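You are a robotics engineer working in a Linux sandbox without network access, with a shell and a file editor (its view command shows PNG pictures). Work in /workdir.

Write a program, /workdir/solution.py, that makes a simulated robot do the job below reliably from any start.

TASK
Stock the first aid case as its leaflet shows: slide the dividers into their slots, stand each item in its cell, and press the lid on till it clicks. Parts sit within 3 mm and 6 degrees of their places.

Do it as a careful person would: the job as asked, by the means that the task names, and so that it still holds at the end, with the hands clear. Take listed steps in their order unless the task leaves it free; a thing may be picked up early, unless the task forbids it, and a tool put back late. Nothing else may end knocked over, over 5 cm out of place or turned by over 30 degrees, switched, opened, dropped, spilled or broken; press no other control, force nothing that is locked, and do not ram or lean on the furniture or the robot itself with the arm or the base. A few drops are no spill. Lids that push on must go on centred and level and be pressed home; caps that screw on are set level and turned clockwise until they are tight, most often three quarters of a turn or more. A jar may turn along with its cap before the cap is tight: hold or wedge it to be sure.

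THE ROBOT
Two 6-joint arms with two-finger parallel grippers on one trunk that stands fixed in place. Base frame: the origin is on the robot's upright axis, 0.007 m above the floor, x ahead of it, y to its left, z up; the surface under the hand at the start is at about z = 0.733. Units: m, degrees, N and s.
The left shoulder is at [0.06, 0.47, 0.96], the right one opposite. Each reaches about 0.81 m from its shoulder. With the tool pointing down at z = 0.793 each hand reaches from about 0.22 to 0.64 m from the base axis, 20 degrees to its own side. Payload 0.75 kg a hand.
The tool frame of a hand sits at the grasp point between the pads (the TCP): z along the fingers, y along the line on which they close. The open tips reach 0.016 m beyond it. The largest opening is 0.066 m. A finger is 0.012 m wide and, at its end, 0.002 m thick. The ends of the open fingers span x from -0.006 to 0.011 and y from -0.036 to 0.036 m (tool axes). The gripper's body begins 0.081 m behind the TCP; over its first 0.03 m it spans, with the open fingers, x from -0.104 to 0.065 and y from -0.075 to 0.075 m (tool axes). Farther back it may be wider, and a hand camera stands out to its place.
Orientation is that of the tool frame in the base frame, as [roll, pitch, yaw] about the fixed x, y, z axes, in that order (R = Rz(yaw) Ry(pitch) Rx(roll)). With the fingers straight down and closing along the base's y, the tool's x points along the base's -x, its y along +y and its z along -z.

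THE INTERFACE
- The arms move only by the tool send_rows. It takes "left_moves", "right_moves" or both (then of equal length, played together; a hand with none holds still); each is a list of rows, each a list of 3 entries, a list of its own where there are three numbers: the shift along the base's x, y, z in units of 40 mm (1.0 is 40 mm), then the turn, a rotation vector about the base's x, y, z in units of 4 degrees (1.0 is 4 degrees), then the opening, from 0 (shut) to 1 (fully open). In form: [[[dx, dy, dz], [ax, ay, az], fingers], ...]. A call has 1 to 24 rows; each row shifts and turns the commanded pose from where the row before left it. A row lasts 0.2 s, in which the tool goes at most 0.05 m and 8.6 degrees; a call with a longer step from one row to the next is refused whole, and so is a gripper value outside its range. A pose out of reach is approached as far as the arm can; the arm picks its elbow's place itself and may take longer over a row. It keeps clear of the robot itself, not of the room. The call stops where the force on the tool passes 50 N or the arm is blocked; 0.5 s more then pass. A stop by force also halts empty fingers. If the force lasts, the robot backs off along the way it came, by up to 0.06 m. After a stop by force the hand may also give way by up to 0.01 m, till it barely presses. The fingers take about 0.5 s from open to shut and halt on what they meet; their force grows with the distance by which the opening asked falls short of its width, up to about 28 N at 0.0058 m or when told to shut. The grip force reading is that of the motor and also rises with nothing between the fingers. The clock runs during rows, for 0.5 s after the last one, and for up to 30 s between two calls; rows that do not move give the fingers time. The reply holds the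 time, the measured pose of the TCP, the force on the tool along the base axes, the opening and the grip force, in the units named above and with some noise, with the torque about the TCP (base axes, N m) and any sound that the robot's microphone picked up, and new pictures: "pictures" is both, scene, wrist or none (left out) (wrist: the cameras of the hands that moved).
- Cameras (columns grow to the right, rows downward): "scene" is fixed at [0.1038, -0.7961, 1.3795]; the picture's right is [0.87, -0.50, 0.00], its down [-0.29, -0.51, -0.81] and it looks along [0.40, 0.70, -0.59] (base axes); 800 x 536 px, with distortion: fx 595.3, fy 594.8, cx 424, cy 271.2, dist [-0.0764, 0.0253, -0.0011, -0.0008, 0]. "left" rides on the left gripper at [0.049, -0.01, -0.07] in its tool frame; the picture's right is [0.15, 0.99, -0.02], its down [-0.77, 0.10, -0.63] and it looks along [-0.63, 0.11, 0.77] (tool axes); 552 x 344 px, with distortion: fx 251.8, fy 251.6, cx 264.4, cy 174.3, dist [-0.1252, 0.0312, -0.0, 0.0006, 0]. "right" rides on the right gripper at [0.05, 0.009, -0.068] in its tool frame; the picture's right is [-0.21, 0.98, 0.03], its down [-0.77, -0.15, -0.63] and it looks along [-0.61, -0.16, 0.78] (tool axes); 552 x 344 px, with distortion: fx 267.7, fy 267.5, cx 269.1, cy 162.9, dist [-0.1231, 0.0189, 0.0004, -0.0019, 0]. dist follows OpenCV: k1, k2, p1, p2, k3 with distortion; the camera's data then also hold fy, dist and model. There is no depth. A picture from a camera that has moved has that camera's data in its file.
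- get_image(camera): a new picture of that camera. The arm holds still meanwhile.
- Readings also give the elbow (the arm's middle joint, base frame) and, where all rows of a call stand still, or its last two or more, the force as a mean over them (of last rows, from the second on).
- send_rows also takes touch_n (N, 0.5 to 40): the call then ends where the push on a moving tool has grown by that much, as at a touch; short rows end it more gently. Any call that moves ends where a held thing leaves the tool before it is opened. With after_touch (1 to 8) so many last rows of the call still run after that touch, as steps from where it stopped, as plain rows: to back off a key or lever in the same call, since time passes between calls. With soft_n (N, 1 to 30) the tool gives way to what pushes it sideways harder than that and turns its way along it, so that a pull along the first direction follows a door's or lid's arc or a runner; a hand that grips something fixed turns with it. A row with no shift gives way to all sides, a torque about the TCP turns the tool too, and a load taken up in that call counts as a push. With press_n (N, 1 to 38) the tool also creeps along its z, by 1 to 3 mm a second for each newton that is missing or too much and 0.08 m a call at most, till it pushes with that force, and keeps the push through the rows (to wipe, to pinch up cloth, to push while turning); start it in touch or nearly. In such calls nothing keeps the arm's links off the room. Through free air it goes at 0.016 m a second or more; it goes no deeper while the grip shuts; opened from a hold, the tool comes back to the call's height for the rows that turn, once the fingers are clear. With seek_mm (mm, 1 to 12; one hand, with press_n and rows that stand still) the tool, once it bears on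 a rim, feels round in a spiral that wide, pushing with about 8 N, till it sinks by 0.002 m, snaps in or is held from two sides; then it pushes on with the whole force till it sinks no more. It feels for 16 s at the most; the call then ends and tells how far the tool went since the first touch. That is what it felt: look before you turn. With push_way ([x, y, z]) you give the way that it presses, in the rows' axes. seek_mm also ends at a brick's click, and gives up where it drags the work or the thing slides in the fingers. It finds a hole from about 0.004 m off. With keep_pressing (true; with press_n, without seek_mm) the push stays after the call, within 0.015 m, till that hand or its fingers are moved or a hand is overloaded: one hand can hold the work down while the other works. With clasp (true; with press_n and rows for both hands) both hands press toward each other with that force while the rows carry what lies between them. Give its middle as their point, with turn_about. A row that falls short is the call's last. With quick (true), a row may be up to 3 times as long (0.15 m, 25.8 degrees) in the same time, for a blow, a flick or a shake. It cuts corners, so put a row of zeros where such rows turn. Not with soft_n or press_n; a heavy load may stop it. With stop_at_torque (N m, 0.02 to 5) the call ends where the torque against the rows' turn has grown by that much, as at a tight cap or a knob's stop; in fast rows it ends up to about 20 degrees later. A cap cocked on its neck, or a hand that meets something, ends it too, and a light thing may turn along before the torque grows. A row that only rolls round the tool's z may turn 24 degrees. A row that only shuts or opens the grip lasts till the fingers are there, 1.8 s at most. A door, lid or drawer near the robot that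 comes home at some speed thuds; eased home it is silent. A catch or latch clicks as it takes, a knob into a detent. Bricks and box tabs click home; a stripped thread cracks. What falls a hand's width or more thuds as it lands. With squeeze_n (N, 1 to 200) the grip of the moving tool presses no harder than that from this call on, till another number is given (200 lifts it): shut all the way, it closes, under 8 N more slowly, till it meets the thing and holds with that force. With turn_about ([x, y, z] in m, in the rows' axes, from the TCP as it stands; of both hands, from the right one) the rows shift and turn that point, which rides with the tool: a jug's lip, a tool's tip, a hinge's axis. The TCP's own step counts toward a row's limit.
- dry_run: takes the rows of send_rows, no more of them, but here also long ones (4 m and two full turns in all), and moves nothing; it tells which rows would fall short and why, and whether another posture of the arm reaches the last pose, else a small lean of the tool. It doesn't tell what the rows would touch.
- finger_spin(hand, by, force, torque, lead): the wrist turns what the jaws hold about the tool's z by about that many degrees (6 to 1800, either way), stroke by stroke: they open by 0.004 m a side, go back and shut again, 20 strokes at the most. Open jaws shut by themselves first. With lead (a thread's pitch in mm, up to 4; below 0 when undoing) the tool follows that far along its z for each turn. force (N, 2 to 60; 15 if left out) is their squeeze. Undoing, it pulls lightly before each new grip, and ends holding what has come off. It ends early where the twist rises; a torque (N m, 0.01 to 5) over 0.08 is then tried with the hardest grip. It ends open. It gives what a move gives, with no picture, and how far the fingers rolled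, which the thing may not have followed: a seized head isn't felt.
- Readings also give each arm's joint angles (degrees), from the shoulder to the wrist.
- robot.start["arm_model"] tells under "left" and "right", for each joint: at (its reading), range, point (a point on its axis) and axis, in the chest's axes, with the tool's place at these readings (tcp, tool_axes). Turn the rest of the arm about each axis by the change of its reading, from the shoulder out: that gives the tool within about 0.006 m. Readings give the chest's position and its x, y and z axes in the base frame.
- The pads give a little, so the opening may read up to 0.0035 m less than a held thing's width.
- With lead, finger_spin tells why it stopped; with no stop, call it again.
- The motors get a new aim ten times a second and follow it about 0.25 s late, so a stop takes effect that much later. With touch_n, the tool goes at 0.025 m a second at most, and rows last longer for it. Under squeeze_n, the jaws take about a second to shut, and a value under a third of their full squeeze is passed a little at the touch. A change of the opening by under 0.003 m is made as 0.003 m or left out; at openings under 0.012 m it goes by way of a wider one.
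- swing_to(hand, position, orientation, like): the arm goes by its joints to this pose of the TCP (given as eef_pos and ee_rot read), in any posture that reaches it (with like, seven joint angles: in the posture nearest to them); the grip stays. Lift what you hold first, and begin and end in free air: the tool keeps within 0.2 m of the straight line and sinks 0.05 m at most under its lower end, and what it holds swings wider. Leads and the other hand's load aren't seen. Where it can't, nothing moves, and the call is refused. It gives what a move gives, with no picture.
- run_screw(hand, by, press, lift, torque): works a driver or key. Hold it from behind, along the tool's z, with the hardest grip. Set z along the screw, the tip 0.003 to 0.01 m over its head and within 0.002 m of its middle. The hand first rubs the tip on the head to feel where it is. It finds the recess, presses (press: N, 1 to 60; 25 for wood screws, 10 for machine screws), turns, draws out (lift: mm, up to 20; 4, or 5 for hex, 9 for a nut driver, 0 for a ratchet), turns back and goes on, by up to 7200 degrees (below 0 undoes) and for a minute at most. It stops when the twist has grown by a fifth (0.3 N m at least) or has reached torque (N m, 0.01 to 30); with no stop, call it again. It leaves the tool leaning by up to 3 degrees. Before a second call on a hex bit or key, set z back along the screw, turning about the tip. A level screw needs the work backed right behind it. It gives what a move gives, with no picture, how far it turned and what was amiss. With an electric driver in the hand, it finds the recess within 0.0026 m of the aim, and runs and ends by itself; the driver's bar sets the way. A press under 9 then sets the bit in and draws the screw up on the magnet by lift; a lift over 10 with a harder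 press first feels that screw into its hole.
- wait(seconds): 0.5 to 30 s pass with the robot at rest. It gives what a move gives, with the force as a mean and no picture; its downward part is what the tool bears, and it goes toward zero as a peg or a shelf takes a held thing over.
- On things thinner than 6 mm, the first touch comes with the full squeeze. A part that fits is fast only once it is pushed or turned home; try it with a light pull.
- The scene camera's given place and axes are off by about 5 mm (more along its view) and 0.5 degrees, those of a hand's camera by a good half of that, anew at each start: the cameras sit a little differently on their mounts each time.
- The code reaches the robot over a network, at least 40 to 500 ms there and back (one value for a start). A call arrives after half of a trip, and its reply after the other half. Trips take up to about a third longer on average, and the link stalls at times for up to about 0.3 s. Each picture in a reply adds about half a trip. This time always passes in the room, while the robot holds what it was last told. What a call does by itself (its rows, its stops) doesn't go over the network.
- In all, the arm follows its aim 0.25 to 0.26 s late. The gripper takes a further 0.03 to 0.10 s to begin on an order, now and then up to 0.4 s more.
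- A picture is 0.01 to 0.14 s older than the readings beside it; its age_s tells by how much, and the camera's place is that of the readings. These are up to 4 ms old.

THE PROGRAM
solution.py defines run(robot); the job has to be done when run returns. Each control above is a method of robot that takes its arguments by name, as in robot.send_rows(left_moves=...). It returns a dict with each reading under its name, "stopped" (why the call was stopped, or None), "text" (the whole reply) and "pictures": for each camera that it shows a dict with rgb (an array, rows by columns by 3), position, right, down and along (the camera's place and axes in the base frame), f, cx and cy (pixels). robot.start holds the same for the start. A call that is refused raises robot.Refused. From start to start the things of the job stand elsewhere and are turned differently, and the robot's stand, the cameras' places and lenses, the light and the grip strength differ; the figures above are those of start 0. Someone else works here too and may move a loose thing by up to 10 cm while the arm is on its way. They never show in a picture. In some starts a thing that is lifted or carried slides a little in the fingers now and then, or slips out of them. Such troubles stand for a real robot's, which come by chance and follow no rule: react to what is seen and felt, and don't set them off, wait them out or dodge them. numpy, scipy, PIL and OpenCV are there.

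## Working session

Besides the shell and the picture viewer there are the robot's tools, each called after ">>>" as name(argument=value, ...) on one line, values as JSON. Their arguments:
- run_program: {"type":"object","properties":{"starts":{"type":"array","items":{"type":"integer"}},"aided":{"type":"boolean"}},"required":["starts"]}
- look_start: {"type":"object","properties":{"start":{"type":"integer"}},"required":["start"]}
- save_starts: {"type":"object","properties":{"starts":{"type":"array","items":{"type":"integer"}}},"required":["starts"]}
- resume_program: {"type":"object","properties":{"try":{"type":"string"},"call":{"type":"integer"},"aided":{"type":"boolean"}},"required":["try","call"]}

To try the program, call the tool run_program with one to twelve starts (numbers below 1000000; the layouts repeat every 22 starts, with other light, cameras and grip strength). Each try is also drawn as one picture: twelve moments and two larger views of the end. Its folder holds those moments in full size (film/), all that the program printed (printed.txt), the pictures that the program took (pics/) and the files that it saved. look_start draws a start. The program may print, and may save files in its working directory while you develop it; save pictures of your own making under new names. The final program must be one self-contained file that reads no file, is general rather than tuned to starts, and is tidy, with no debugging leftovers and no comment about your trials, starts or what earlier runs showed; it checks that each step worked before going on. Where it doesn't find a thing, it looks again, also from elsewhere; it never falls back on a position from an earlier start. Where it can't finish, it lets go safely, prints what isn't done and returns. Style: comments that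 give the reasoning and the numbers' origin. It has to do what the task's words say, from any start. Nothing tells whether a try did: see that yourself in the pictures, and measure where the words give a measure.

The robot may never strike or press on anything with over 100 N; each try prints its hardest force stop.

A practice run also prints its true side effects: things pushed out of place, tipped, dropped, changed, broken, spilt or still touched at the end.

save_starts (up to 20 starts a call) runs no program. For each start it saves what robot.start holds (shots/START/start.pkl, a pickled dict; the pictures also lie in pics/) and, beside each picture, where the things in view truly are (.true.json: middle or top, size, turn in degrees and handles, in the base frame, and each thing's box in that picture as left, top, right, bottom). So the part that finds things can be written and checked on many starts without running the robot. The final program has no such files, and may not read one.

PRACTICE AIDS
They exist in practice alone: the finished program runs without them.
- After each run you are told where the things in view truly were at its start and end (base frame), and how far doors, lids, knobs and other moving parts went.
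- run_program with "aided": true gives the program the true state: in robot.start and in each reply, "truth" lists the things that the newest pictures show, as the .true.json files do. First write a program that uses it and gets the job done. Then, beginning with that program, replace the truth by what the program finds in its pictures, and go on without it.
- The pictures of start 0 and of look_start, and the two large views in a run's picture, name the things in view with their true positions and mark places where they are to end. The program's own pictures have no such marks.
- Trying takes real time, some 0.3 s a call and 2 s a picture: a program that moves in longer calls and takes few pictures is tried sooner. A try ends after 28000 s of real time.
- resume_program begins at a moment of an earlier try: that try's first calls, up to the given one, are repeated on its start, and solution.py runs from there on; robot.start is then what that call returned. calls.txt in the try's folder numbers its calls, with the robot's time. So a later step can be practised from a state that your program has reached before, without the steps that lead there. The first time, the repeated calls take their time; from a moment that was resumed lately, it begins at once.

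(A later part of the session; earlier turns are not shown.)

```bash
cd /workdir && wc -l src/*.py && cat build.sh && cat src/30_arm.py
```

```text
   225 src/10_geom.py
   172 src/15_models.py
   314 src/20_vision.py
   308 src/30_arm.py
    84 src/40_case.py
    42 src/42_leaflet.py
   172 src/45_plan.py
   243 src/50_bench.py
   406 src/60_job.py
  1966 total
#!/bin/sh
# build.sh dev | final
cd /workdir
if [ "$1" = final ]; then cat src/*.py | grep -v '#DEV$' > solution.py; else cat src/*.py tail_dev.py $2 > solution.py; fi
python3 -m py_compile solution.py && wc -l solution.py


# ----------------------------------------------------------------------------
# The arms
# ----------------------------------------------------------------------------

# The ranges in the robot's arm model, a little less for the lead against friction; neither the elbow
# nor the wrist gets straight. Plans keep a reserve for corrections; the elbow's is 15 mm of reach.
JOINT_LIMITS = np.array([[-122, 122], [-60, 80.5], [10, 165], [-154, 154], [7, 123], [-169, 169]]) * DEG
RESERVE = np.array([2, 2.5, 17, 4, 4, 5]) * DEG
SOFTNESS = np.array([0.15, 0.2, 0.17, 0.3, 0.3, 0]) * DEG     # by how much a joint gives at least for each N m
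EASY_LEVER = 0.51       # up to this the shoulder's motor bears the lid with ease


class Chain:
    """An arm's six joints, with all angles zero when it points straight up."""

    def __init__(self, start, side):
        model = start['arm_model'][side]
        shoulder, elbow, wrist = np.array(model['point'])[[1, 3, 5]]
        self.lengths = np.linalg.norm(np.diff([shoulder, elbow, wrist, model['tcp']], axis=0), axis=1)
        self.shoulder = shoulder + start['chest position']

    def forward(self, angles):
        """The tool's pose at these joint angles, and its Jacobian."""
        upper, fore, hand = self.lengths
        tool, points, axes = pose(self.shoulder), [], []
        for angle, axis, length in zip(angles, (2, 1, 1, 2, 1, 2), (0, upper, fore, 0, hand, 0)):
            points.append(tool[:3, 3])
            axes.append(tool[:3, axis])
            tool = tool @ pose(turn=np.eye(3)[axis] * angle) @ pose((0, 0, length))
        return tool, np.c_[np.cross(axes, tool[:3, 3] - points), axes].T

    def wrist(self, tools):
        """The wrist's centre, from the shoulder."""
        return tools[..., :3, 3] - self.lengths[2] * tools[..., :3, 2] - self.shoulder

    def lever(self, tools):
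        """How far out from the shoulder the hand's weight hangs."""
        return np.linalg.norm(tools[..., :2, :] @ [0, 0, -0.15, 1] - self.shoulder[:2], axis=-1)

    def angles(self, tools):
        """The joint angles, elbow up, for one pose of the tool or many."""
        upper, fore, _ = self.lengths
        x, y, z = np.moveaxis(self.wrist(tools), -1, 0)
        bend = np.arccos(np.clip((x * x + y * y + z * z - upper ** 2 - fore ** 2) / (2 * upper * fore), -1, 1))
        swing = np.arctan2(y, x)
        lift = np.arctan2(np.hypot(x, y), z) - np.arctan2(fore * np.sin(bend), upper + fore * np.cos(bend))
        forearm = Rotation.from_euler('ZY', np.stack([swing, lift + bend], -1).reshape(-1, 2))
        rest = forearm.inv().as_matrix().reshape(tools[..., :3, :3].shape) @ tools[..., :3, :3]
        return np.stack([swing, lift, bend, np.arctan2(rest[..., 1, 2], rest[..., 0, 2]),
                         np.arccos(np.clip(rest[..., 2, 2], -1, 1)),
                         np.arctan2(rest[..., 2, 1], -rest[..., 2, 0])], -1)

    def slack(self, tools):
        """The angle that the most strained joint has to spare beyond its reserve."""
        angles = self.angles(tools)
        return (np.minimum(angles - JOINT_LIMITS[:, 0], JOINT_LIMITS[:, 1] - angles) - RESERVE).min(-1)

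    def reaches(self, tool):
        angles = self.angles(tool)
        return np.all(angles == np.clip(angles, *JOINT_LIMITS.T))

    def within_reach(self, tool):
        """The pose drawn level toward the shoulder as far as the arm's length asks."""
        wrist = self.wrist(tool)
        reach = np.sqrt((self.lengths[:2].sum() * np.cos(JOINT_LIMITS[2, 0] / 2)) ** 2 - wrist[2] ** 2)
        return pose(wrist * [1, 1, 0] * min(0, reach / np.hypot(*wrist[:2]) - 1)) @ tool

    def line(self, origin, goal, pace):
        """Poses that take the tool along a straight line, eased at both ends.

        It turns as the joints would take it, so that none of them runs into its stop.
        """
        first, last = self.angles(origin), self.angles(goal)
        way = goal[:3, 3] - origin[:3, 3]
        steps = int(np.ceil(max(1, np.linalg.norm(way) / pace, np.abs(last - first).max() / (8 * DEG),
                                np.linalg.norm(step_to(origin, goal)[3:]) / (200 * DEG * pace))))
        return [self.within_reach(pose(origin[:3, 3] + share * way,
                                       self.forward(first + share * (last - first))[0][:3, :3]))
                for share in np.cumsum([0.5] + [1] * (steps - 1) + [0.5]) / steps]


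class Drive:
    """Sends an arm along poses, leading each joint by what friction and weight hold it back.

    That lag is learned from every free move, as the sum of: the offset between the robot's
    commanded pose and the one kept here (6), a dead band in each joint (6), a dead band that
    grows with the joint's load (6), a sag that does so (6), and what a held weight (1) adds to these.
    """

    def __init__(self, robot, side):
        self.robot, self.side, self.chain = robot, side, Chain(robot.start, side)
        self.heard = ''
        self.read(robot.start)
        self.command, self.opening, self.way = self.reading, OPEN, np.zeros(6)
        self.lag = Estimate(
            np.r_[0, 0, -4 * MM, DEG * np.array([0, .7, 0, .12, .35, .22, .12, .1, .15,
                                                 0, .6, .4, 0, 0, 0, 0, 1.8, 1.6, 0, 0, 0]), 0],
            np.r_[[3 * MM] * 3, DEG * np.repeat([.5, .08, .3, .4], [3, 6, 6, 6]), 0])

    def read(self, reply):
        turn = Rotation.from_euler('xyz', reply[f'{self.side}_ee_rot'], degrees=True)
        self.reply, self.gap = reply, reply[f'{self.side}_finger_gap']
        self.reading = pose(reply[f'{self.side}_eef_pos'], turn.as_matrix())
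        self.angles = self.chain.angles(self.reading)
        self.force = np.array(reply[f'{self.side}_force'])
        self.heard += str(reply.get('heard') or '')

    def lead(self, angles):
        """The command that brings the arm to these angles, and how it changes with the lag's numbers."""
        tool, jacobian = self.chain.forward(angles)
        lever = jacobian.T @ np.r_[UP, np.cross(-0.15 * tool[:3, 2], UP)]    # of the hand's weight
        laden = (lever + 0.27 * self.way * np.abs(lever)) * 0.45 * DEG       # for each newton
        joints = np.c_[np.diag(self.way), np.diag(self.way * np.abs(lever)), np.diag(lever), laden]
        shift, turn, lags = np.split(self.lag.mean, [3, 6])
        return (pose(shift) @ self.chain.forward(angles + joints @ lags)[0] @ pose(turn=turn),
                np.c_[linalg.block_diag(np.eye(3), tool[:3, :3]), jacobian @ joints])

    def play(self, path, free=True, stride=0.048, **options):
        """Runs through these joint angles, by `stride` a row at most. False if it doesn't get through.

        A move that isn't `free` may meet something, so nothing is learned from it.
        """
        before = angles = self.angles
        steps = []
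        for wanted in np.clip(np.reshape(path, (-1, 6)), *JOINT_LIMITS.T):
            self.way = np.clip(self.way + (wanted - angles) / (0.03 * DEG), -1, 1)
            angles = wanted
            command = self.lead(wanted)[0]
            step, self.command = step_to(self.command, command), command
            parts = 1 + int(max(np.linalg.norm(step[:3]) / stride, np.linalg.norm(step[3:]) / (8.3 * DEG)))
            steps += [step / parts] * parts
        # A last row at rest lets the arm arrive before the picture is taken.
        rows = [[(step[:3] / 0.04).tolist(), (step[3:] / (4 * DEG)).tolist(), self.opening / OPEN]
                for step in steps + [np.zeros(6)]]
        pictures = options.pop('pictures', 'none')
        while rows:
            batch, rows = rows[:24], rows[24:]
            try:
                self.read(self.robot.send_rows(**{f'{self.side}_moves': batch}, **options,
                                               pictures='none' if rows else pictures))
            except self.robot.Refused as refusal:
                raise Stuck(f'the robot refused a move ({refusal})') from None
            if self.reply['stopped'] or 'out of reach' in self.reply['text']:
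                note('SHORT', self.angles / DEG, self.reply['text'].partition('out of reach')[2][35:110])  #DEV
                self.rebase()
                return False
        if free:
            self.learn(moved=((self.angles - before) * self.way > 0.06 * DEG)
                       | (np.abs(self.angles - before) > 3 * DEG))
        return True

    def learn(self, moved):
        """Each call ends some 0.6 mm and 0.2 degrees off; a joint that stuck tells little."""
        command, terms = self.lead(self.angles)
        sticking = self.chain.forward(self.angles)[1] * np.where(moved, 0.1, [.15, .8, .4, .2, .2, .2]) * DEG
        noise = np.diag(spread(0.6 * MM, 0.2 * DEG) ** 2) + sticking @ sticking.T
        miss = step_to(command, self.command)
        self.lag.loosen(slice(0, 6), spread(0.1 * MM, 0.02 * DEG))
        if self.lag.surprise(terms, miss, noise) > 9: note('LAG %.0f' % self.lag.surprise(terms, miss, noise), mmdeg(miss), self.angles / DEG)  #DEV
        if self.lag.surprise(terms, miss, noise) > 12:      # not friction: the commanded pose has jumped
            self.lag.loosen(slice(0, 6), spread(3 * MM, 0.7 * DEG))
        else:
            self.lag.update(terms, miss, noise)

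    def bear(self, weight):
        """Expects a load of very roughly so many newtons from now on."""
        self.lag.covariance[-1] = self.lag.covariance[:, -1] = 0
        self.lag.mean[-1], self.lag.covariance[-1, -1] = weight, weight ** 2

    def rebase(self):
        """After a stop the robot's commanded pose is the measured one."""
        self.command = self.reading
        self.lag.loosen(slice(0, 6), spread(5 * MM, 1 * DEG))


class Arm(Drive):
    """An arm in true poses: its joints' zeros and its camera's mount are found from the pictures."""

    def __init__(self, robot, side):
        super().__init__(robot, side)
        self.sign = 1 if side == 'left' else -1
        self.zeros, self.white, self.mount = np.zeros(6), np.ones(3), None
        self.held = None                        # the part in the fingers, in the tool's frame
        self.tried = []                         # poses in which it has tried to hold the present part
        self.ajar, self.clamp = OPEN, 0.0       # the fingers' gap before the last grip, and after it
        if robot.start['t'] > .5: return  #DEV
        self.view()

    def true_pose(self, angles):
        return self.chain.forward(angles + self.zeros)[0]

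    @property
    def tool(self):
        return self.true_pose(self.angles)

    @property
    def home(self):
        """High and aside; what the hand holds stays upright."""
        return hand_pose((0.30, self.sign * 0.48, 1.05), 0, lean_of(self.tool) if self.held else -22 * DEG)

    def move(self, *goals, pace=0.035, **options):
        """Goes through the poses in straight lines, by `pace` a row. False if the robot stopped it."""
        legs = [self.chain.line(*ends, pace) for ends in zip((self.tool, *goals), goals)]
        moved = self.play(self.chain.angles(np.concatenate(legs)) - self.zeros, **options)
        if self.held and not moved:
            self.grip(self.held.squeeze)
        if self.held and self.gap < 0.5 * self.clamp:
            name, self.held = self.held.name, None
            self.bear(0)
            raise Mishap(f'the {name} has slipped from the fingers')
        return moved

    def miss(self, goal):
        """How far the fingers' ends are from where the pose has them: across, and upward."""
        x, y, z = carry(self.tool, TIP) - carry(goal, TIP)
        return np.array([np.hypot(x, y), z])

    def feel(self, goal, pace=0.008, **options):
        """A move that may meet something; the soft arm then stays behind, and the answer is False."""
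        moved = self.move(goal, pace=pace, free=False, **options)
        note('      feel', mmdeg(step_to(goal, self.tool)))  #DEV
        return moved and np.all(self.miss(goal) < 6 * MM)

    def settle(self, goal, across, upward=3 * MM, free=True):
        """Where the arm has stopped too far off it takes new run-ups, since friction holds the joints."""
        for _ in range(4):
            if np.all(np.abs(self.miss(goal)) < (across, upward)) or not self.chain.reaches(goal):
                break
            self.move(raised(goal, 8 * MM), goal, pace=0.008, free=free)
            note('      settle', mmdeg(step_to(goal, self.tool)))  #DEV

    def draw_in(self):
        """Far out, a heavy load can stall the shoulder. So the arm folds slowly, if need be wrist first."""
        for _ in range(5):
            before = self.angles
            if self.chain.lever(self.tool) < EASY_LEVER:
                return
            self.play(before + np.array([0, -7, 7, 0, 0, 0]) * DEG, free=False, stride=5 * MM)
            note('   draw in', self.angles / DEG, self.force, '%.3f' % self.chain.lever(self.tool))  #DEV
            if self.angles[1] > before[1] - 3 * DEG:
                self.play(self.angles + np.array([0, 0, -4, 0, 12, 0]) * DEG, free=False, stride=5 * MM)

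    def press(self, forces, until):
        """Pushes straight down with each of these forces in turn, till the condition holds."""
        angles = self.angles.copy()
        for force in forces:
            angles += SOFTNESS * (self.chain.forward(self.angles)[1][:3].T @ (self.force - force * UP))
            if until() or not self.play(angles, free=False, stride=4 * MM):
                break
            note('   press', force, self.force, self.tool[:3, 3] / MM)  #DEV
        self.relax()

    def relax(self):
        """Takes off the push, so that the arm doesn't spring on when it lets go."""
        self.way = np.zeros(6)
        self.play(self.angles, free=False, stride=0.01)

    def grip(self, squeeze):
        """Under a light squeeze the fingers creep, so this waits till they stand."""
        self.ajar, self.opening, before = self.opening or self.ajar, 0.0, np.inf
        while before - self.gap > 1.5 * MM:
            before = self.gap
            self.play([], free=False, squeeze_n=squeeze)

    def release(self):
        """Opens as far as before the grip."""
        if self.held: note('   weight %.2f' % self.lag.mean[-1])  #DEV
        self.held, self.opening = None, self.opening or self.ajar
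        self.bear(0)
        self.play([], free=False)

    @property
    def clicked(self):
        return 'snap' in self.heard or 'click' in self.heard

    def skin(self, gap, load=True):
        """Points on the hand with its fingers so far apart, and on its load."""
        wedge, root = make_fingers(0).solids[2:]
        finger = np.r_[skin_of((wedge,), 3 * MM), skin_of((root,), 7 * MM)] + [0, gap / 2, 0]
        points = [finger, finger * [1, -1, 1], skin_of(HAND, 12 * MM), carry(self.mount, skin_of(CAMERA, 6 * MM))]
        if self.held and load:
            points.append(carry(self.held.frame, skin_of(self.held.solids, 10 * MM)))
        return np.concatenate(points)

    def view(self):
        """The picture that came with the last reply."""
        picture = self.reply['pictures'][self.side]
        if self.mount is None:
            axes = Rotation.from_matrix(np.transpose([picture[axis] for axis in ('right', 'down', 'along')]))
            self.mount = inverse(self.reading) @ pose(picture['position'], axes.as_matrix())
        self.last_view = View(self, picture)
        return self.last_view

    def find_mount(self, views):
        """Corrects the camera's given place, some mm off, by where it sees the open fingers."""
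        for view in views:
            view.refresh(tool=np.eye(4))
        guesses = [views[0].fingers.at(pose((x * MM, 0, z * MM))) for x in (-2, 2) for z in (-3, 3)]
        freedom = np.diag(spread(5 * MM, 0.2 * DEG))
        fit = max((Fit(guess, views, (), freedom, (24, 24, 12, 6, 3, 2)) for guess in guesses),
                  key=lambda fit: fit.support)
        if fit.support > 0.7:
            self.mount = inverse(fit.thing.frame) @ self.mount
        for view in views:
            view.refresh()
        return fit.support > 0.7
```

```bash
cd /workdir && cat src/45_plan.py src/50_bench.py
```

```text
# ----------------------------------------------------------------------------
# Planning: what the hand would touch, how to hold a part, and where to put the case
# ----------------------------------------------------------------------------

class Terrain:
    """The heights of all that stands on the table. The hand comes from above, so that is enough."""

    CORNER, CELLS = np.array([0.0, -0.85]), (640, 1130)
    MARGINS = GRID * np.array([1, 2, 4, 8, 16])

    def __init__(self, ground, things):
        heights = np.full(self.CELLS, ground, np.float32)
        for window, tops in map(self.patch, things):
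            heights[window] = np.maximum(heights[window], tops)
        self.bare, self.levels = heights <= np.float32(ground), []
        for growth in np.diff(self.MARGINS, prepend=0):
            disc = cv2.getStructuringElement(cv2.MORPH_ELLIPSE, (2 * round(growth / GRID) + 1,) * 2)
            heights = cv2.dilate(heights, disc) + np.float32(growth)
            self.levels.append(heights.ravel())

    @classmethod
    def cells(cls, points):
        return np.clip(((points[..., :2] - cls.CORNER) / GRID + 0.5).astype(int), 0, np.subtract(cls.CELLS, 1))

    @classmethod
    @functools.lru_cache(maxsize=64)
    def patch(cls, thing):
        cells = cls.cells(carry(thing.frame, thing.corners))
        window = tuple(map(slice, cells.min(0), cells.max(0) + 1))
        places = np.moveaxis(np.mgrid[window], 0, -1) * GRID + cls.CORNER - thing.place[:2]
        rays = unit(np.dstack([places, np.full(places.shape[:2], -1000)]).reshape(-1, 3))
        eye = thing.place + 1000 * UP
        return window, (eye[2] - cast([thing], eye, rays)[0]).reshape(places.shape[:2])

    def distances(self):
        return (ndimage.distance_transform_edt(self.bare) - ndimage.distance_transform_edt(~self.bare)) * GRID

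    def room(self, frames, points):
        """For each frame, how far these points of it are from all things, as seen from above."""
        cells = self.cells(points @ frames[:, :2, :3].swapaxes(1, 2) + frames[:, None, :2, 3])
        return self.distances[cells[..., 0], cells[..., 1]].min(1)

    def clearance(self, frames, points):
        """For each frame, the widest of the margins by which all these points of it stay clear."""
        frames = np.reshape(frames, (-1, 4, 4)).astype(np.float32)
        moved = (points.astype(np.float32) @ frames[:, :3, :3].swapaxes(1, 2) + frames[:, None, :3, 3]).reshape(-1, 3)
        cells, near = self.cells(moved) @ [self.CELLS[1], 1], np.arange(len(moved))
        out = np.full(len(frames), self.MARGINS[-1])
        for heights, less in zip(self.levels[::-1], [*self.MARGINS[-2::-1], 0]):
            near = near[moved[near, 2] < heights[cells[near]]]
            out[near // len(points)] = less
        return out


def effort(arm, part, tools):
    """How awkward it is to hold the part in each pose of the tool; infinite out of reach.

    Upright holds are the surest, and what has been tried in vain is shunned.
    """
    lean, sideways = lean_of(tools), np.arcsin(np.clip(tools[..., 2, 1], -1, 1))
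    out = np.full(lean.shape, np.inf)
    fair = (np.abs(lean) < 53 * DEG) & (np.abs(sideways) < 35 * DEG)
    if fair.any():
        tools = tools[fair]
        slack, roll = arm.chain.slack(tools), arm.chain.angles(tools)[:, 5]
        costs = np.exp(-np.abs(slack) / (6 * DEG)) + 0.3 * (roll / np.pi) ** 2
        costs += part.weight * (np.maximum(arm.chain.lever(tools) - EASY_LEVER, 0) / 0.07) ** 2
        for tried in arm.tried:
            costs += 1.5 * np.exp(-np.sum(((tools - tried) / [0.4, 0.4, 0.4, 0.05]) ** 2, (1, 2)))
        out[fair] = np.where(slack > 0, costs, np.inf)
    return out + (lean / (40 * DEG)) ** 2 + (sideways / (20 * DEG)) ** 2


def grip_costs(arm, part, frame, terrain):
    """For each turn of the part at this pose and each grip, how awkward or cramped that is for the hand."""
    flat = np.ptp(carry(frame, part.corners)[:, 2]) < 10 * MM       # the fingers may then touch the ground
    tools = (raised(frame, 10 * MM * flat) @ part.turns)[:, None] @ part.grips
    costs = effort(arm, part, tools) + part.drawbacks / 2
    for opening in np.unique(part.openings):
        chosen = np.isfinite(costs) & (part.openings == opening)
        with np.errstate(divide='ignore'):
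            costs[chosen] += 2 * MM / terrain.clearance(tools[chosen], arm.skin(opening))
    return costs


Move = collections.namedtuple('Move', 'cost arm thing origin grip width opening goal last')


def plan_move(arms, thing, goal, terrain, stops=()):
    """The first move on the thing's easiest way to the goal. It may be set down at stops to change the grip."""
    frames = [thing.frame, goal, *stops]
    costs = np.array([[grip_costs(arm, thing, frame, terrain) for arm in arms] for frame in frames])
    least = costs.min(2)
    totals, nexts = csgraph.dijkstra(np.array([(row + least).min((1, 2)) for row in least]) + 3,
                                     indices=1, return_predecessors=True)
    after = max(nexts[0], 1)
    arm, grip = np.unravel_index((least[0] + least[after]).argmin(), least.shape[1:])
    origin, goal = (frames[end] @ thing.turns[costs[end, arm, :, grip].argmin()] for end in (0, after))
    return Move(totals[0], arms[arm], thing, origin, thing.grips[grip], thing.widths[grip],
                thing.openings[grip], goal, after == 1)


def free_places(table, trays, things, borders):
    """The roomiest level places, on the trays or between them."""
    rims, room = (Terrain(0, group).distances for group in (trays, things))
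    places = np.moveaxis(np.indices(Terrain.CELLS), 0, -1) * GRID + Terrain.CORNER
    room = np.min([room, 1.5 * np.abs(rims), -1.5 * (places @ borders[:, :2].T + borders[:, 2]).max(2)], 0)
    room = np.minimum(room, 0.09) - 0.02 * places[..., 0]       # of equal ones, the nearest
    while room.max() > 0.04:
        cell = np.unravel_index(room.argmax(), room.shape)
        yield np.r_[places[cell], table + TRAY_FLOOR * (rims[cell] < 0)]
        room[np.linalg.norm(places - places[cell], axis=2) < 0.12] = 0


def part_way(origin, goals, share):
    """Upright poses that lie by this share on the way from the origin to each goal."""
    yaws = yaw_of(origin) + share * wrap(np.arctan2(goals[..., 1, 0], goals[..., 0, 0]) - yaw_of(origin))
    out = origin + share * (goals - origin)
    out[..., :3, :3] = Rotation.from_rotvec(yaws[..., None] * UP).as_matrix()
    return out


FOOT = np.array([(x, y, 0) for x in np.linspace(-0.128, 0.128, 21) for y in np.linspace(-0.067, 0.067, 11)
                 if abs(x) > 0.127 or abs(y) > 0.066])      # points round the case's foot


def plan_station(case, tasks, terrain, borders):
    """Where to slide the case so that the tasks (arm, seated part) are easiest; None if it may stay.

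    The shoulders are so far apart that the far slots are mostly out of the right arm's reach.
    """
    steps = np.arange(-0.24, 0.25, 0.012)
    frames = np.array([upright(*case.place, yaw_of(case.frame) + turn) for turn in np.arange(-30, 91, 6) * DEG])
    frames = frames[:, None].repeat(len(steps) ** 2, 1)
    frames[..., :2, 3] += list(itertools.product(steps, steps))
    frames = frames.reshape(-1, 4, 4)

    def overhang(points):
        moved = points @ frames[:, :2, :3].swapaxes(1, 2) + frames[:, None, :2, 3]
        return (moved @ borders[:, :2].T + borders[:, 2]).max((1, 2))

    frames = frames[overhang(np.zeros((1, 3))) < -0.035]       # its weight stays well over the table
    frames = frames[terrain.room(frames, FOOT) > 8 * MM]
    for share in np.arange(0.2, 1, 0.2):                        # a slide can bend so far round a corner
        frames = frames[terrain.room(part_way(case.frame, frames, share), FOOT) > -25 * MM]
    costs = (12 * MM / terrain.room(frames, FOOT)) ** 2 + (np.maximum(overhang(FOOT), 0) / 0.05) ** 2
    costs += 2 * np.linalg.norm(frames[:, :3, 3] - case.place, axis=1)
    frames, costs = np.r_[[case.frame], frames], np.r_[-0.6, costs]     # a small gain isn't worth a move
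    efforts = np.minimum([least_effort(frames, *task) for task in tasks], 20)
    costs += np.mean(efforts, 0) + np.max(efforts, 0)
    return frames[costs.argmin()] if costs.argmin() else None


def plan_slide(origin, goal, terrain):
    """Poses of the case, some 20 mm or 8 degrees apart, that lead to the goal along the middle of gaps."""
    count = np.ceil(max(np.linalg.norm(step_to(origin, goal).reshape(2, 3), axis=1) / (0.02, 8 * DEG)))
    shifts = np.array([pose((x * MM, y * MM, 0)) for x in range(-14, 15, 2) for y in range(-14, 15, 2)])
    way = [origin]
    for left in np.arange(count, 1, -1):
        frames = shifts @ part_way(way[-1], goal, 1 / left)
        costs = np.exp(-terrain.room(frames, FOOT) / (6 * MM)) + np.sum((shifts[:, :3, 3] / 0.02) ** 2, 1)
        way.append(frames[costs.argmin()])
    return way[1:] + [goal]


def least_effort(frames, arm, part):
    """For each of these poses of the case, the effort of the easiest grip on the seated part."""
    tools = (part.frame @ part.turns[::len(part.turns) // 2, None] @ part.grips[part.plain]).reshape(-1, 4, 4)
    return effort(arm, part, frames[:, None] @ tools).min(1)


# ----------------------------------------------------------------------------
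# What is known of the table, and the looking that it takes
# ----------------------------------------------------------------------------

# Ways to look at a place: slant from the vertical, bearing from the shoulder's, and roll (degrees).
SIGHTS = np.array(list(itertools.product(range(5, 66, 10), range(-75, 76, 15), range(-60, 61, 15))))
ALL_ROUND = [(20, 0, 0), (45, -40, 40), (30, -30, -50), (45, 40, -40), (30, 30, 50)]
FROM_ABOVE = [(5, 0, 0), (25, -45, 15), (25, 45, -15)]
NUDGED = np.diag([4 * MM, 4 * MM, 2 * MM, 0.5 * DEG, 0.5 * DEG, 3 * DEG])
SHIFTED = np.diag([4 * MM, 4 * MM, 3 * MM, 0, 0, 5 * DEG])
TUMBLED = np.diag([5 * MM, 5 * MM, 6 * MM, 10 * DEG, 10 * DEG, 6 * DEG])


class Bench:
    def __init__(self, robot):
        self.left, self.right = self.arms = [Arm(robot, side) for side in ('left', 'right')]
        self.tracker = CaseTracker(self.arms)
        self.unseen = [UNSEEN.at(self.case.frame)]
        self.trays, self.leaflet = [], []
        self.seats = []         # all parts as they are to sit in the case, in the order of the work
        self.seated = self.tracker.seated
        self.loose = []         # parts that have been found and aren't in their seats
        self.borders = None     # of the part of the table that is known to be there
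        self.at_work = list(self.arms)

    @property
    def case(self):
        return self.tracker.case

    @property
    def empty_seats(self):
        return [seat for seat in self.seats if seat not in self.seated]

    @property
    def missing(self):
        return (collections.Counter(seat.kind for seat in self.empty_seats)
                - collections.Counter(thing.kind for thing in self.loose))

    @property
    def free_arms(self):
        return [arm for arm in self.arms if not arm.held]

    def hiders(self, without=None):
        things = self.case, *self.tracker.contents(self.case.frame), *self.loose
        return [thing for thing in things if thing is not without]

    def terrain(self, without=None):
        return Terrain(self.tracker.table, [DECK, *self.hiders(without), *self.trays, *self.leaflet, *self.unseen])

    def park(self, arm):
        up = arm.chain.within_reach(raised(arm.tool, max(0, self.tracker.table + 0.2 - arm.tool[2, 3])))
        if not arm.move(up, arm.home):
            raise Mishap(f'the {arm.side} arm was stopped on its way')
        self.at_work.remove(arm)

    def travel(self, arm, goal, **options):
        """Goes up, across at the least height that clears everything, and down. One arm works at a time."""
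        for other in set(self.at_work) - {arm}:
            self.park(other)
        self.at_work = [arm]
        terrain, skin = self.terrain(), arm.skin(max(arm.gap, arm.opening))
        for height in max(arm.tool[2, 3], goal[2, 3]) + np.arange(0, 0.2, 0.015):
            ends = [arm.chain.within_reach(raised(end, height - end[2, 3])) for end in (arm.tool, goal)]
            if terrain.clearance(arm.chain.line(*ends, 0.012), skin).min() > 0.02:
                break
        corners = [corner for corner, end in zip(ends, (arm.tool, goal)) if corner[2, 3] > end[2, 3] + MM]
        if not arm.move(*corners, goal, **options):
            raise Mishap(f'the {arm.side} arm was stopped on its way')

    def look(self, arm, place, distance, sight):
        """A view of the place, taken as nearly in the given way as the arm can."""
        axis = unit(TIP / 2 - arm.mount[:3, 3])         # the line of sight between the fingers
        plumb = pose(turn=unit(np.cross(UP, DOWN @ axis)) * np.arccos(axis[2]))[:3, :3] @ DOWN
        bearing = np.arctan2(*(place - arm.chain.shoulder)[1::-1])
        slant, turn, roll = SIGHTS.T * DEG
        tools = np.tile(np.eye(4), (5, len(SIGHTS), 1, 1))
        tools[..., :3, :3] = Rotation.from_euler('ZYZ', np.c_[bearing + turn, -slant, roll]).as_matrix() @ plumb
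        stretches = np.array([[1], [1.15], [1.3], [1.55], [1.9]])
        aims = arm.mount[:3, 3] + axis * stretches * distance
        tools[..., :3, 3] = place - np.einsum('knij,kj->kni', tools[..., :3, :3], aims)
        costs = np.sum(((SIGHTS - sight) / [20, 45, 45]) ** 2, 1) + ((stretches - 1) / 0.3) ** 2
        fair = arm.chain.slack(tools) > 2 * DEG
        tools = tools[fair][np.argsort(costs[fair])]
        terrain, skin = self.terrain(), arm.skin(OPEN)
        for tool in tools:
            if terrain.clearance(tool, skin)[0] > 0.02:
                arm.opening = OPEN
                self.travel(arm, tool, pictures='wrist')
                return arm.view()
        return None

    def looks(self, arm, place, distance, sights):
        return (view for sight in sights if (view := self.look(arm, place, distance, sight)))

    def sight_case(self, view, wide=False):
        """The case's pose as this view has it, or None. A `wide` search needs all of it in view."""
        held = view.arm.held
        others = self.loose + ([held.sign.at(view.tool @ held.frame)] if held else [])
        fit = self.tracker.match(view, self.case.frame, others, 0.005 if wide else 0.06)
        if wide:
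            if fit.support < 0.66:
                fit = max([fit, *self.tracker.search(view, 0.33, others)], key=lambda fit: fit.quality)
            found = fit.support > 0.58 and fit.count > 100
        else:
            self.tracker.doubt(2 * MM, 1 * DEG)
            found = fit.support > 0.5 and np.linalg.norm(fit.thing.place - self.case.place) < 16 * MM
        show('case', fit)  #DEV
        if found and fit.count > 50 and self.tracker.absorb(view, fit):
            return Fit(self.case, [view], fit.others, NUDGED, (4, 3, 2)).thing.frame
        note('CASE NOT SEEN')  #DEV
        return None

    def find_case(self):
        for arm in sorted(self.free_arms, key=lambda arm: arm not in self.at_work):
            for view in self.looks(arm, self.case.middle, 0.3, FROM_ABOVE):
                before = self.case.place
                if self.sight_case(view, wide=True) is not None and np.linalg.norm(self.case.place - before) < 0.015:
                    return
        raise Mishap('the case is not to be seen')

    def calibrate(self, arm):
        """Finds the camera's mount and white, and the joints' zeros, in views of the case all round."""
        views, whites = [], []
        mounted = False
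        for sight in ALL_ROUND[:1] + ALL_ROUND * 2:
            view = self.look(arm, self.case.middle, 0.26 if views else 0.36, sight)
            mounted = mounted or view and arm.find_mount([view])
            if view and mounted and self.sight_case(view, wide=True) is not None:
                views.append(view)
                rgb = covered(view, self.case)['white'] * arm.white
                rgb = rgb[rgb.max(1) < 248]
                rgb = rgb[rgb.sum(1) >= np.median(rgb.sum(1))]
                whites.append(np.median(rgb / rgb.mean(1, keepdims=True), 0))
                arm.white = np.median(whites, 0)
                self.unseen = [UNSEEN.at(self.case.frame)]
                if len(views) > len(ALL_ROUND):
                    for view in views:
                        view.refresh()
                    return views
        raise Stuck(f'the case is not to be seen from the {arm.side} hand')

    def spot(self, thing, views):
        """The best fit of a big thing that stands on the table, within 15 cm and 40 degrees of its pose."""
        yaws = yaw_of(thing.frame) + np.arange(-40, 41, 2) * DEG
        guesses = Scan(views, thing.place, 0.33).candidates(thing.at(pose(self.tracker.table * UP)), yaws, 4)
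        fit = max((Fit(guess, views, (), ON_TABLE, (12, 8, 4, 3)) for guess in (thing, *guesses)),
                  key=lambda fit: fit.support)
        show(thing.name, fit)  #DEV
        return fit

    def measure_tray(self, tray, views):
        """The trays come in various sizes, so each side is shifted to where the views confirm it best."""
        frame = raised(tray.frame, self.tracker.table - tray.place[2])
        sides = np.transpose(span(tray.size[:2] / MM))
        for side in np.eye(4).reshape(4, 2, 2):
            sides = max((sides + by * side for by in range(-24, 25, 3)), key=lambda sides: Fit(
                make_tray(*sides).at(frame), views, self.loose, 0.02 * ON_TABLE, (3,)).support)
        tray = make_tray(*sides).at(frame)
        show('tray', Fit(tray, views, self.loose, 0.02 * ON_TABLE, (3,))); note('   sides', sides.ravel())  #DEV
        return tray

    def read_leaflet(self, views):
        """The parts at their seats, once two views of the drawing agree on them."""
        guess, readings = LEAFLET.at(self.case.frame @ pose((0, 0.2, 0))), []
        for sight in ((55, 0, 0), (55, -30, 0), (45, 30, 0)):
            views += self.looks(self.right, guess.place + 0.05 * UP, 0.3, [sight])
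            fit = self.spot(guess, views)
            if fit.support > 0.7:
                break
        self.leaflet = [fit.thing]
        for arm in self.right, self.left:
            sights = (55, 0, 0), (45, arm.sign * 30, 0), (35, 0, 15), (55, -arm.sign * 30, 0)
            for view in self.looks(arm, (fit.thing.frame @ PANEL)[:3, 3], 0.2, sights):
                close = Fit(fit.thing, [view], (), np.diag(spread(3 * MM, 0.5 * DEG)), (6, 3, 2))
                show('panel', close)  #DEV
                if seats := read_drawing(view, close.thing):
                    readings.append([seat.name for seat in seats])
                    if readings[-1] in readings[:-1]:
                        return seats
        raise Stuck('the leaflet cannot be read')

    def recognise(self, parts, views, place, fallen=False):
        """Adds such missing parts as the views show round the place to the loose ones."""
        scan, fits = Scan(views, place, 0.26), []
        for part in filter(self.missing.get, parts):
            # What has fallen may lie on any face, also in the case or on top of it.
            rests = [raised(rest, height * MM) for rest in part.rests for height in (0, 18, RIM)]
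            for rest in rests if fallen else rests[:1]:
                yaws = np.arange(0, 360 if tilt_of(rest) else 180 if len(part.turns) == 2 else 1, 5) * DEG
                resting = part.at(raised(rest, self.tracker.table + TRAY_FLOOR))
                for guess in scan.candidates(resting, yaws, self.missing[part] + 4):
                    fits.append(best_fit(guess, views, self.hiders(), TUMBLED if fallen else SHIFTED))
        for fit in sorted(fits, key=lambda fit: -fit.quality):
            inner = fit.thing.inner_points
            if self.missing[fit.thing.kind] and all(np.mean(other.distance(inner) < MM) < 0.2 for other in self.hiders()):
                fit = Fit(fit.thing, views, self.hiders(), SHIFTED, (3, 2))
                show(fit.thing.name, fit, save=False)  #DEV
                if fit.confirmed:
                    self.loose.append(fit.thing)
        show_all(views, self.loose)  #DEV

    def survey(self):
        """Finds the case, the leaflet behind it, and the trays with the parts to its right and left."""
        for arm in self.arms:
            self.park(arm)
        self.calibrate(self.left)
        self.seats = self.read_leaflet(self.calibrate(self.right)) + [LID.at(LID_SEAT)]
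        for arm, parts in ((self.right, [DIVIDER, LID]), (self.left, ITEMS)):
            tray = TRAYS[arm.side].at(self.case.frame @ pose((-arm.sign * 0.31, -0.05, 0)))
            views = list(self.looks(arm, tray.place, 0.38, FROM_ABOVE[:1]))
            tray = self.spot(tray, views).thing
            views += self.looks(arm, carry(tray.frame, [0, -tray.size[1] / 5, 0]), 0.3, FROM_ABOVE)
            self.recognise(parts, views, tray.place)
            self.trays.append(self.measure_tray(self.spot(tray, views).thing, views))
        note('missing', [part.name for part in self.missing.elements()])  #DEV
        # The trays stand on the table, so all that lies between them is table too.
        corners = np.concatenate([carry(thing.frame, thing.corners) for thing in (*self.trays, self.case)])
        self.borders = ConvexHull(corners[:, :2]).equations

    def search(self, near):
        """Looks for the missing parts: first near the place, then on the trays, then farther out."""
        places = [near, *(tray.place for tray in self.trays), self.case.place]
        places += [place + (x, y, 0) for place in places[:3] for x, y in ((0, 0.15), (0, -0.15))]
        for place in places:
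            if not self.missing:
                return
            note('SEARCH', [part.name for part in self.missing.elements()], place / MM)  #DEV
            place = np.r_[place[:2], self.tracker.table]
            arm = min(self.free_arms, key=lambda arm: np.linalg.norm(place - arm.chain.shoulder))
            views = list(self.looks(arm, place, 0.3, FROM_ABOVE))
            # Whatever moved one part may have moved its neighbours and their tray.
            for thing in [thing for thing in self.loose if np.linalg.norm(thing.place - place) < 0.2]:
                fit = best_fit(thing, views, self.hiders(thing), NUDGED)
                if fit.count > 40:
                    self.loose.remove(thing)
                    self.loose += [fit.thing] * bool(fit.confirmed)
            for k, tray in enumerate(self.trays):
                if np.linalg.norm(tray.place - place) < 0.2 and (fit := self.spot(tray, views)).support > 0.55:
                    self.trays[k] = fit.thing
            for fallen in False, True:
                self.recognise(self.missing, views, place, fallen)
```

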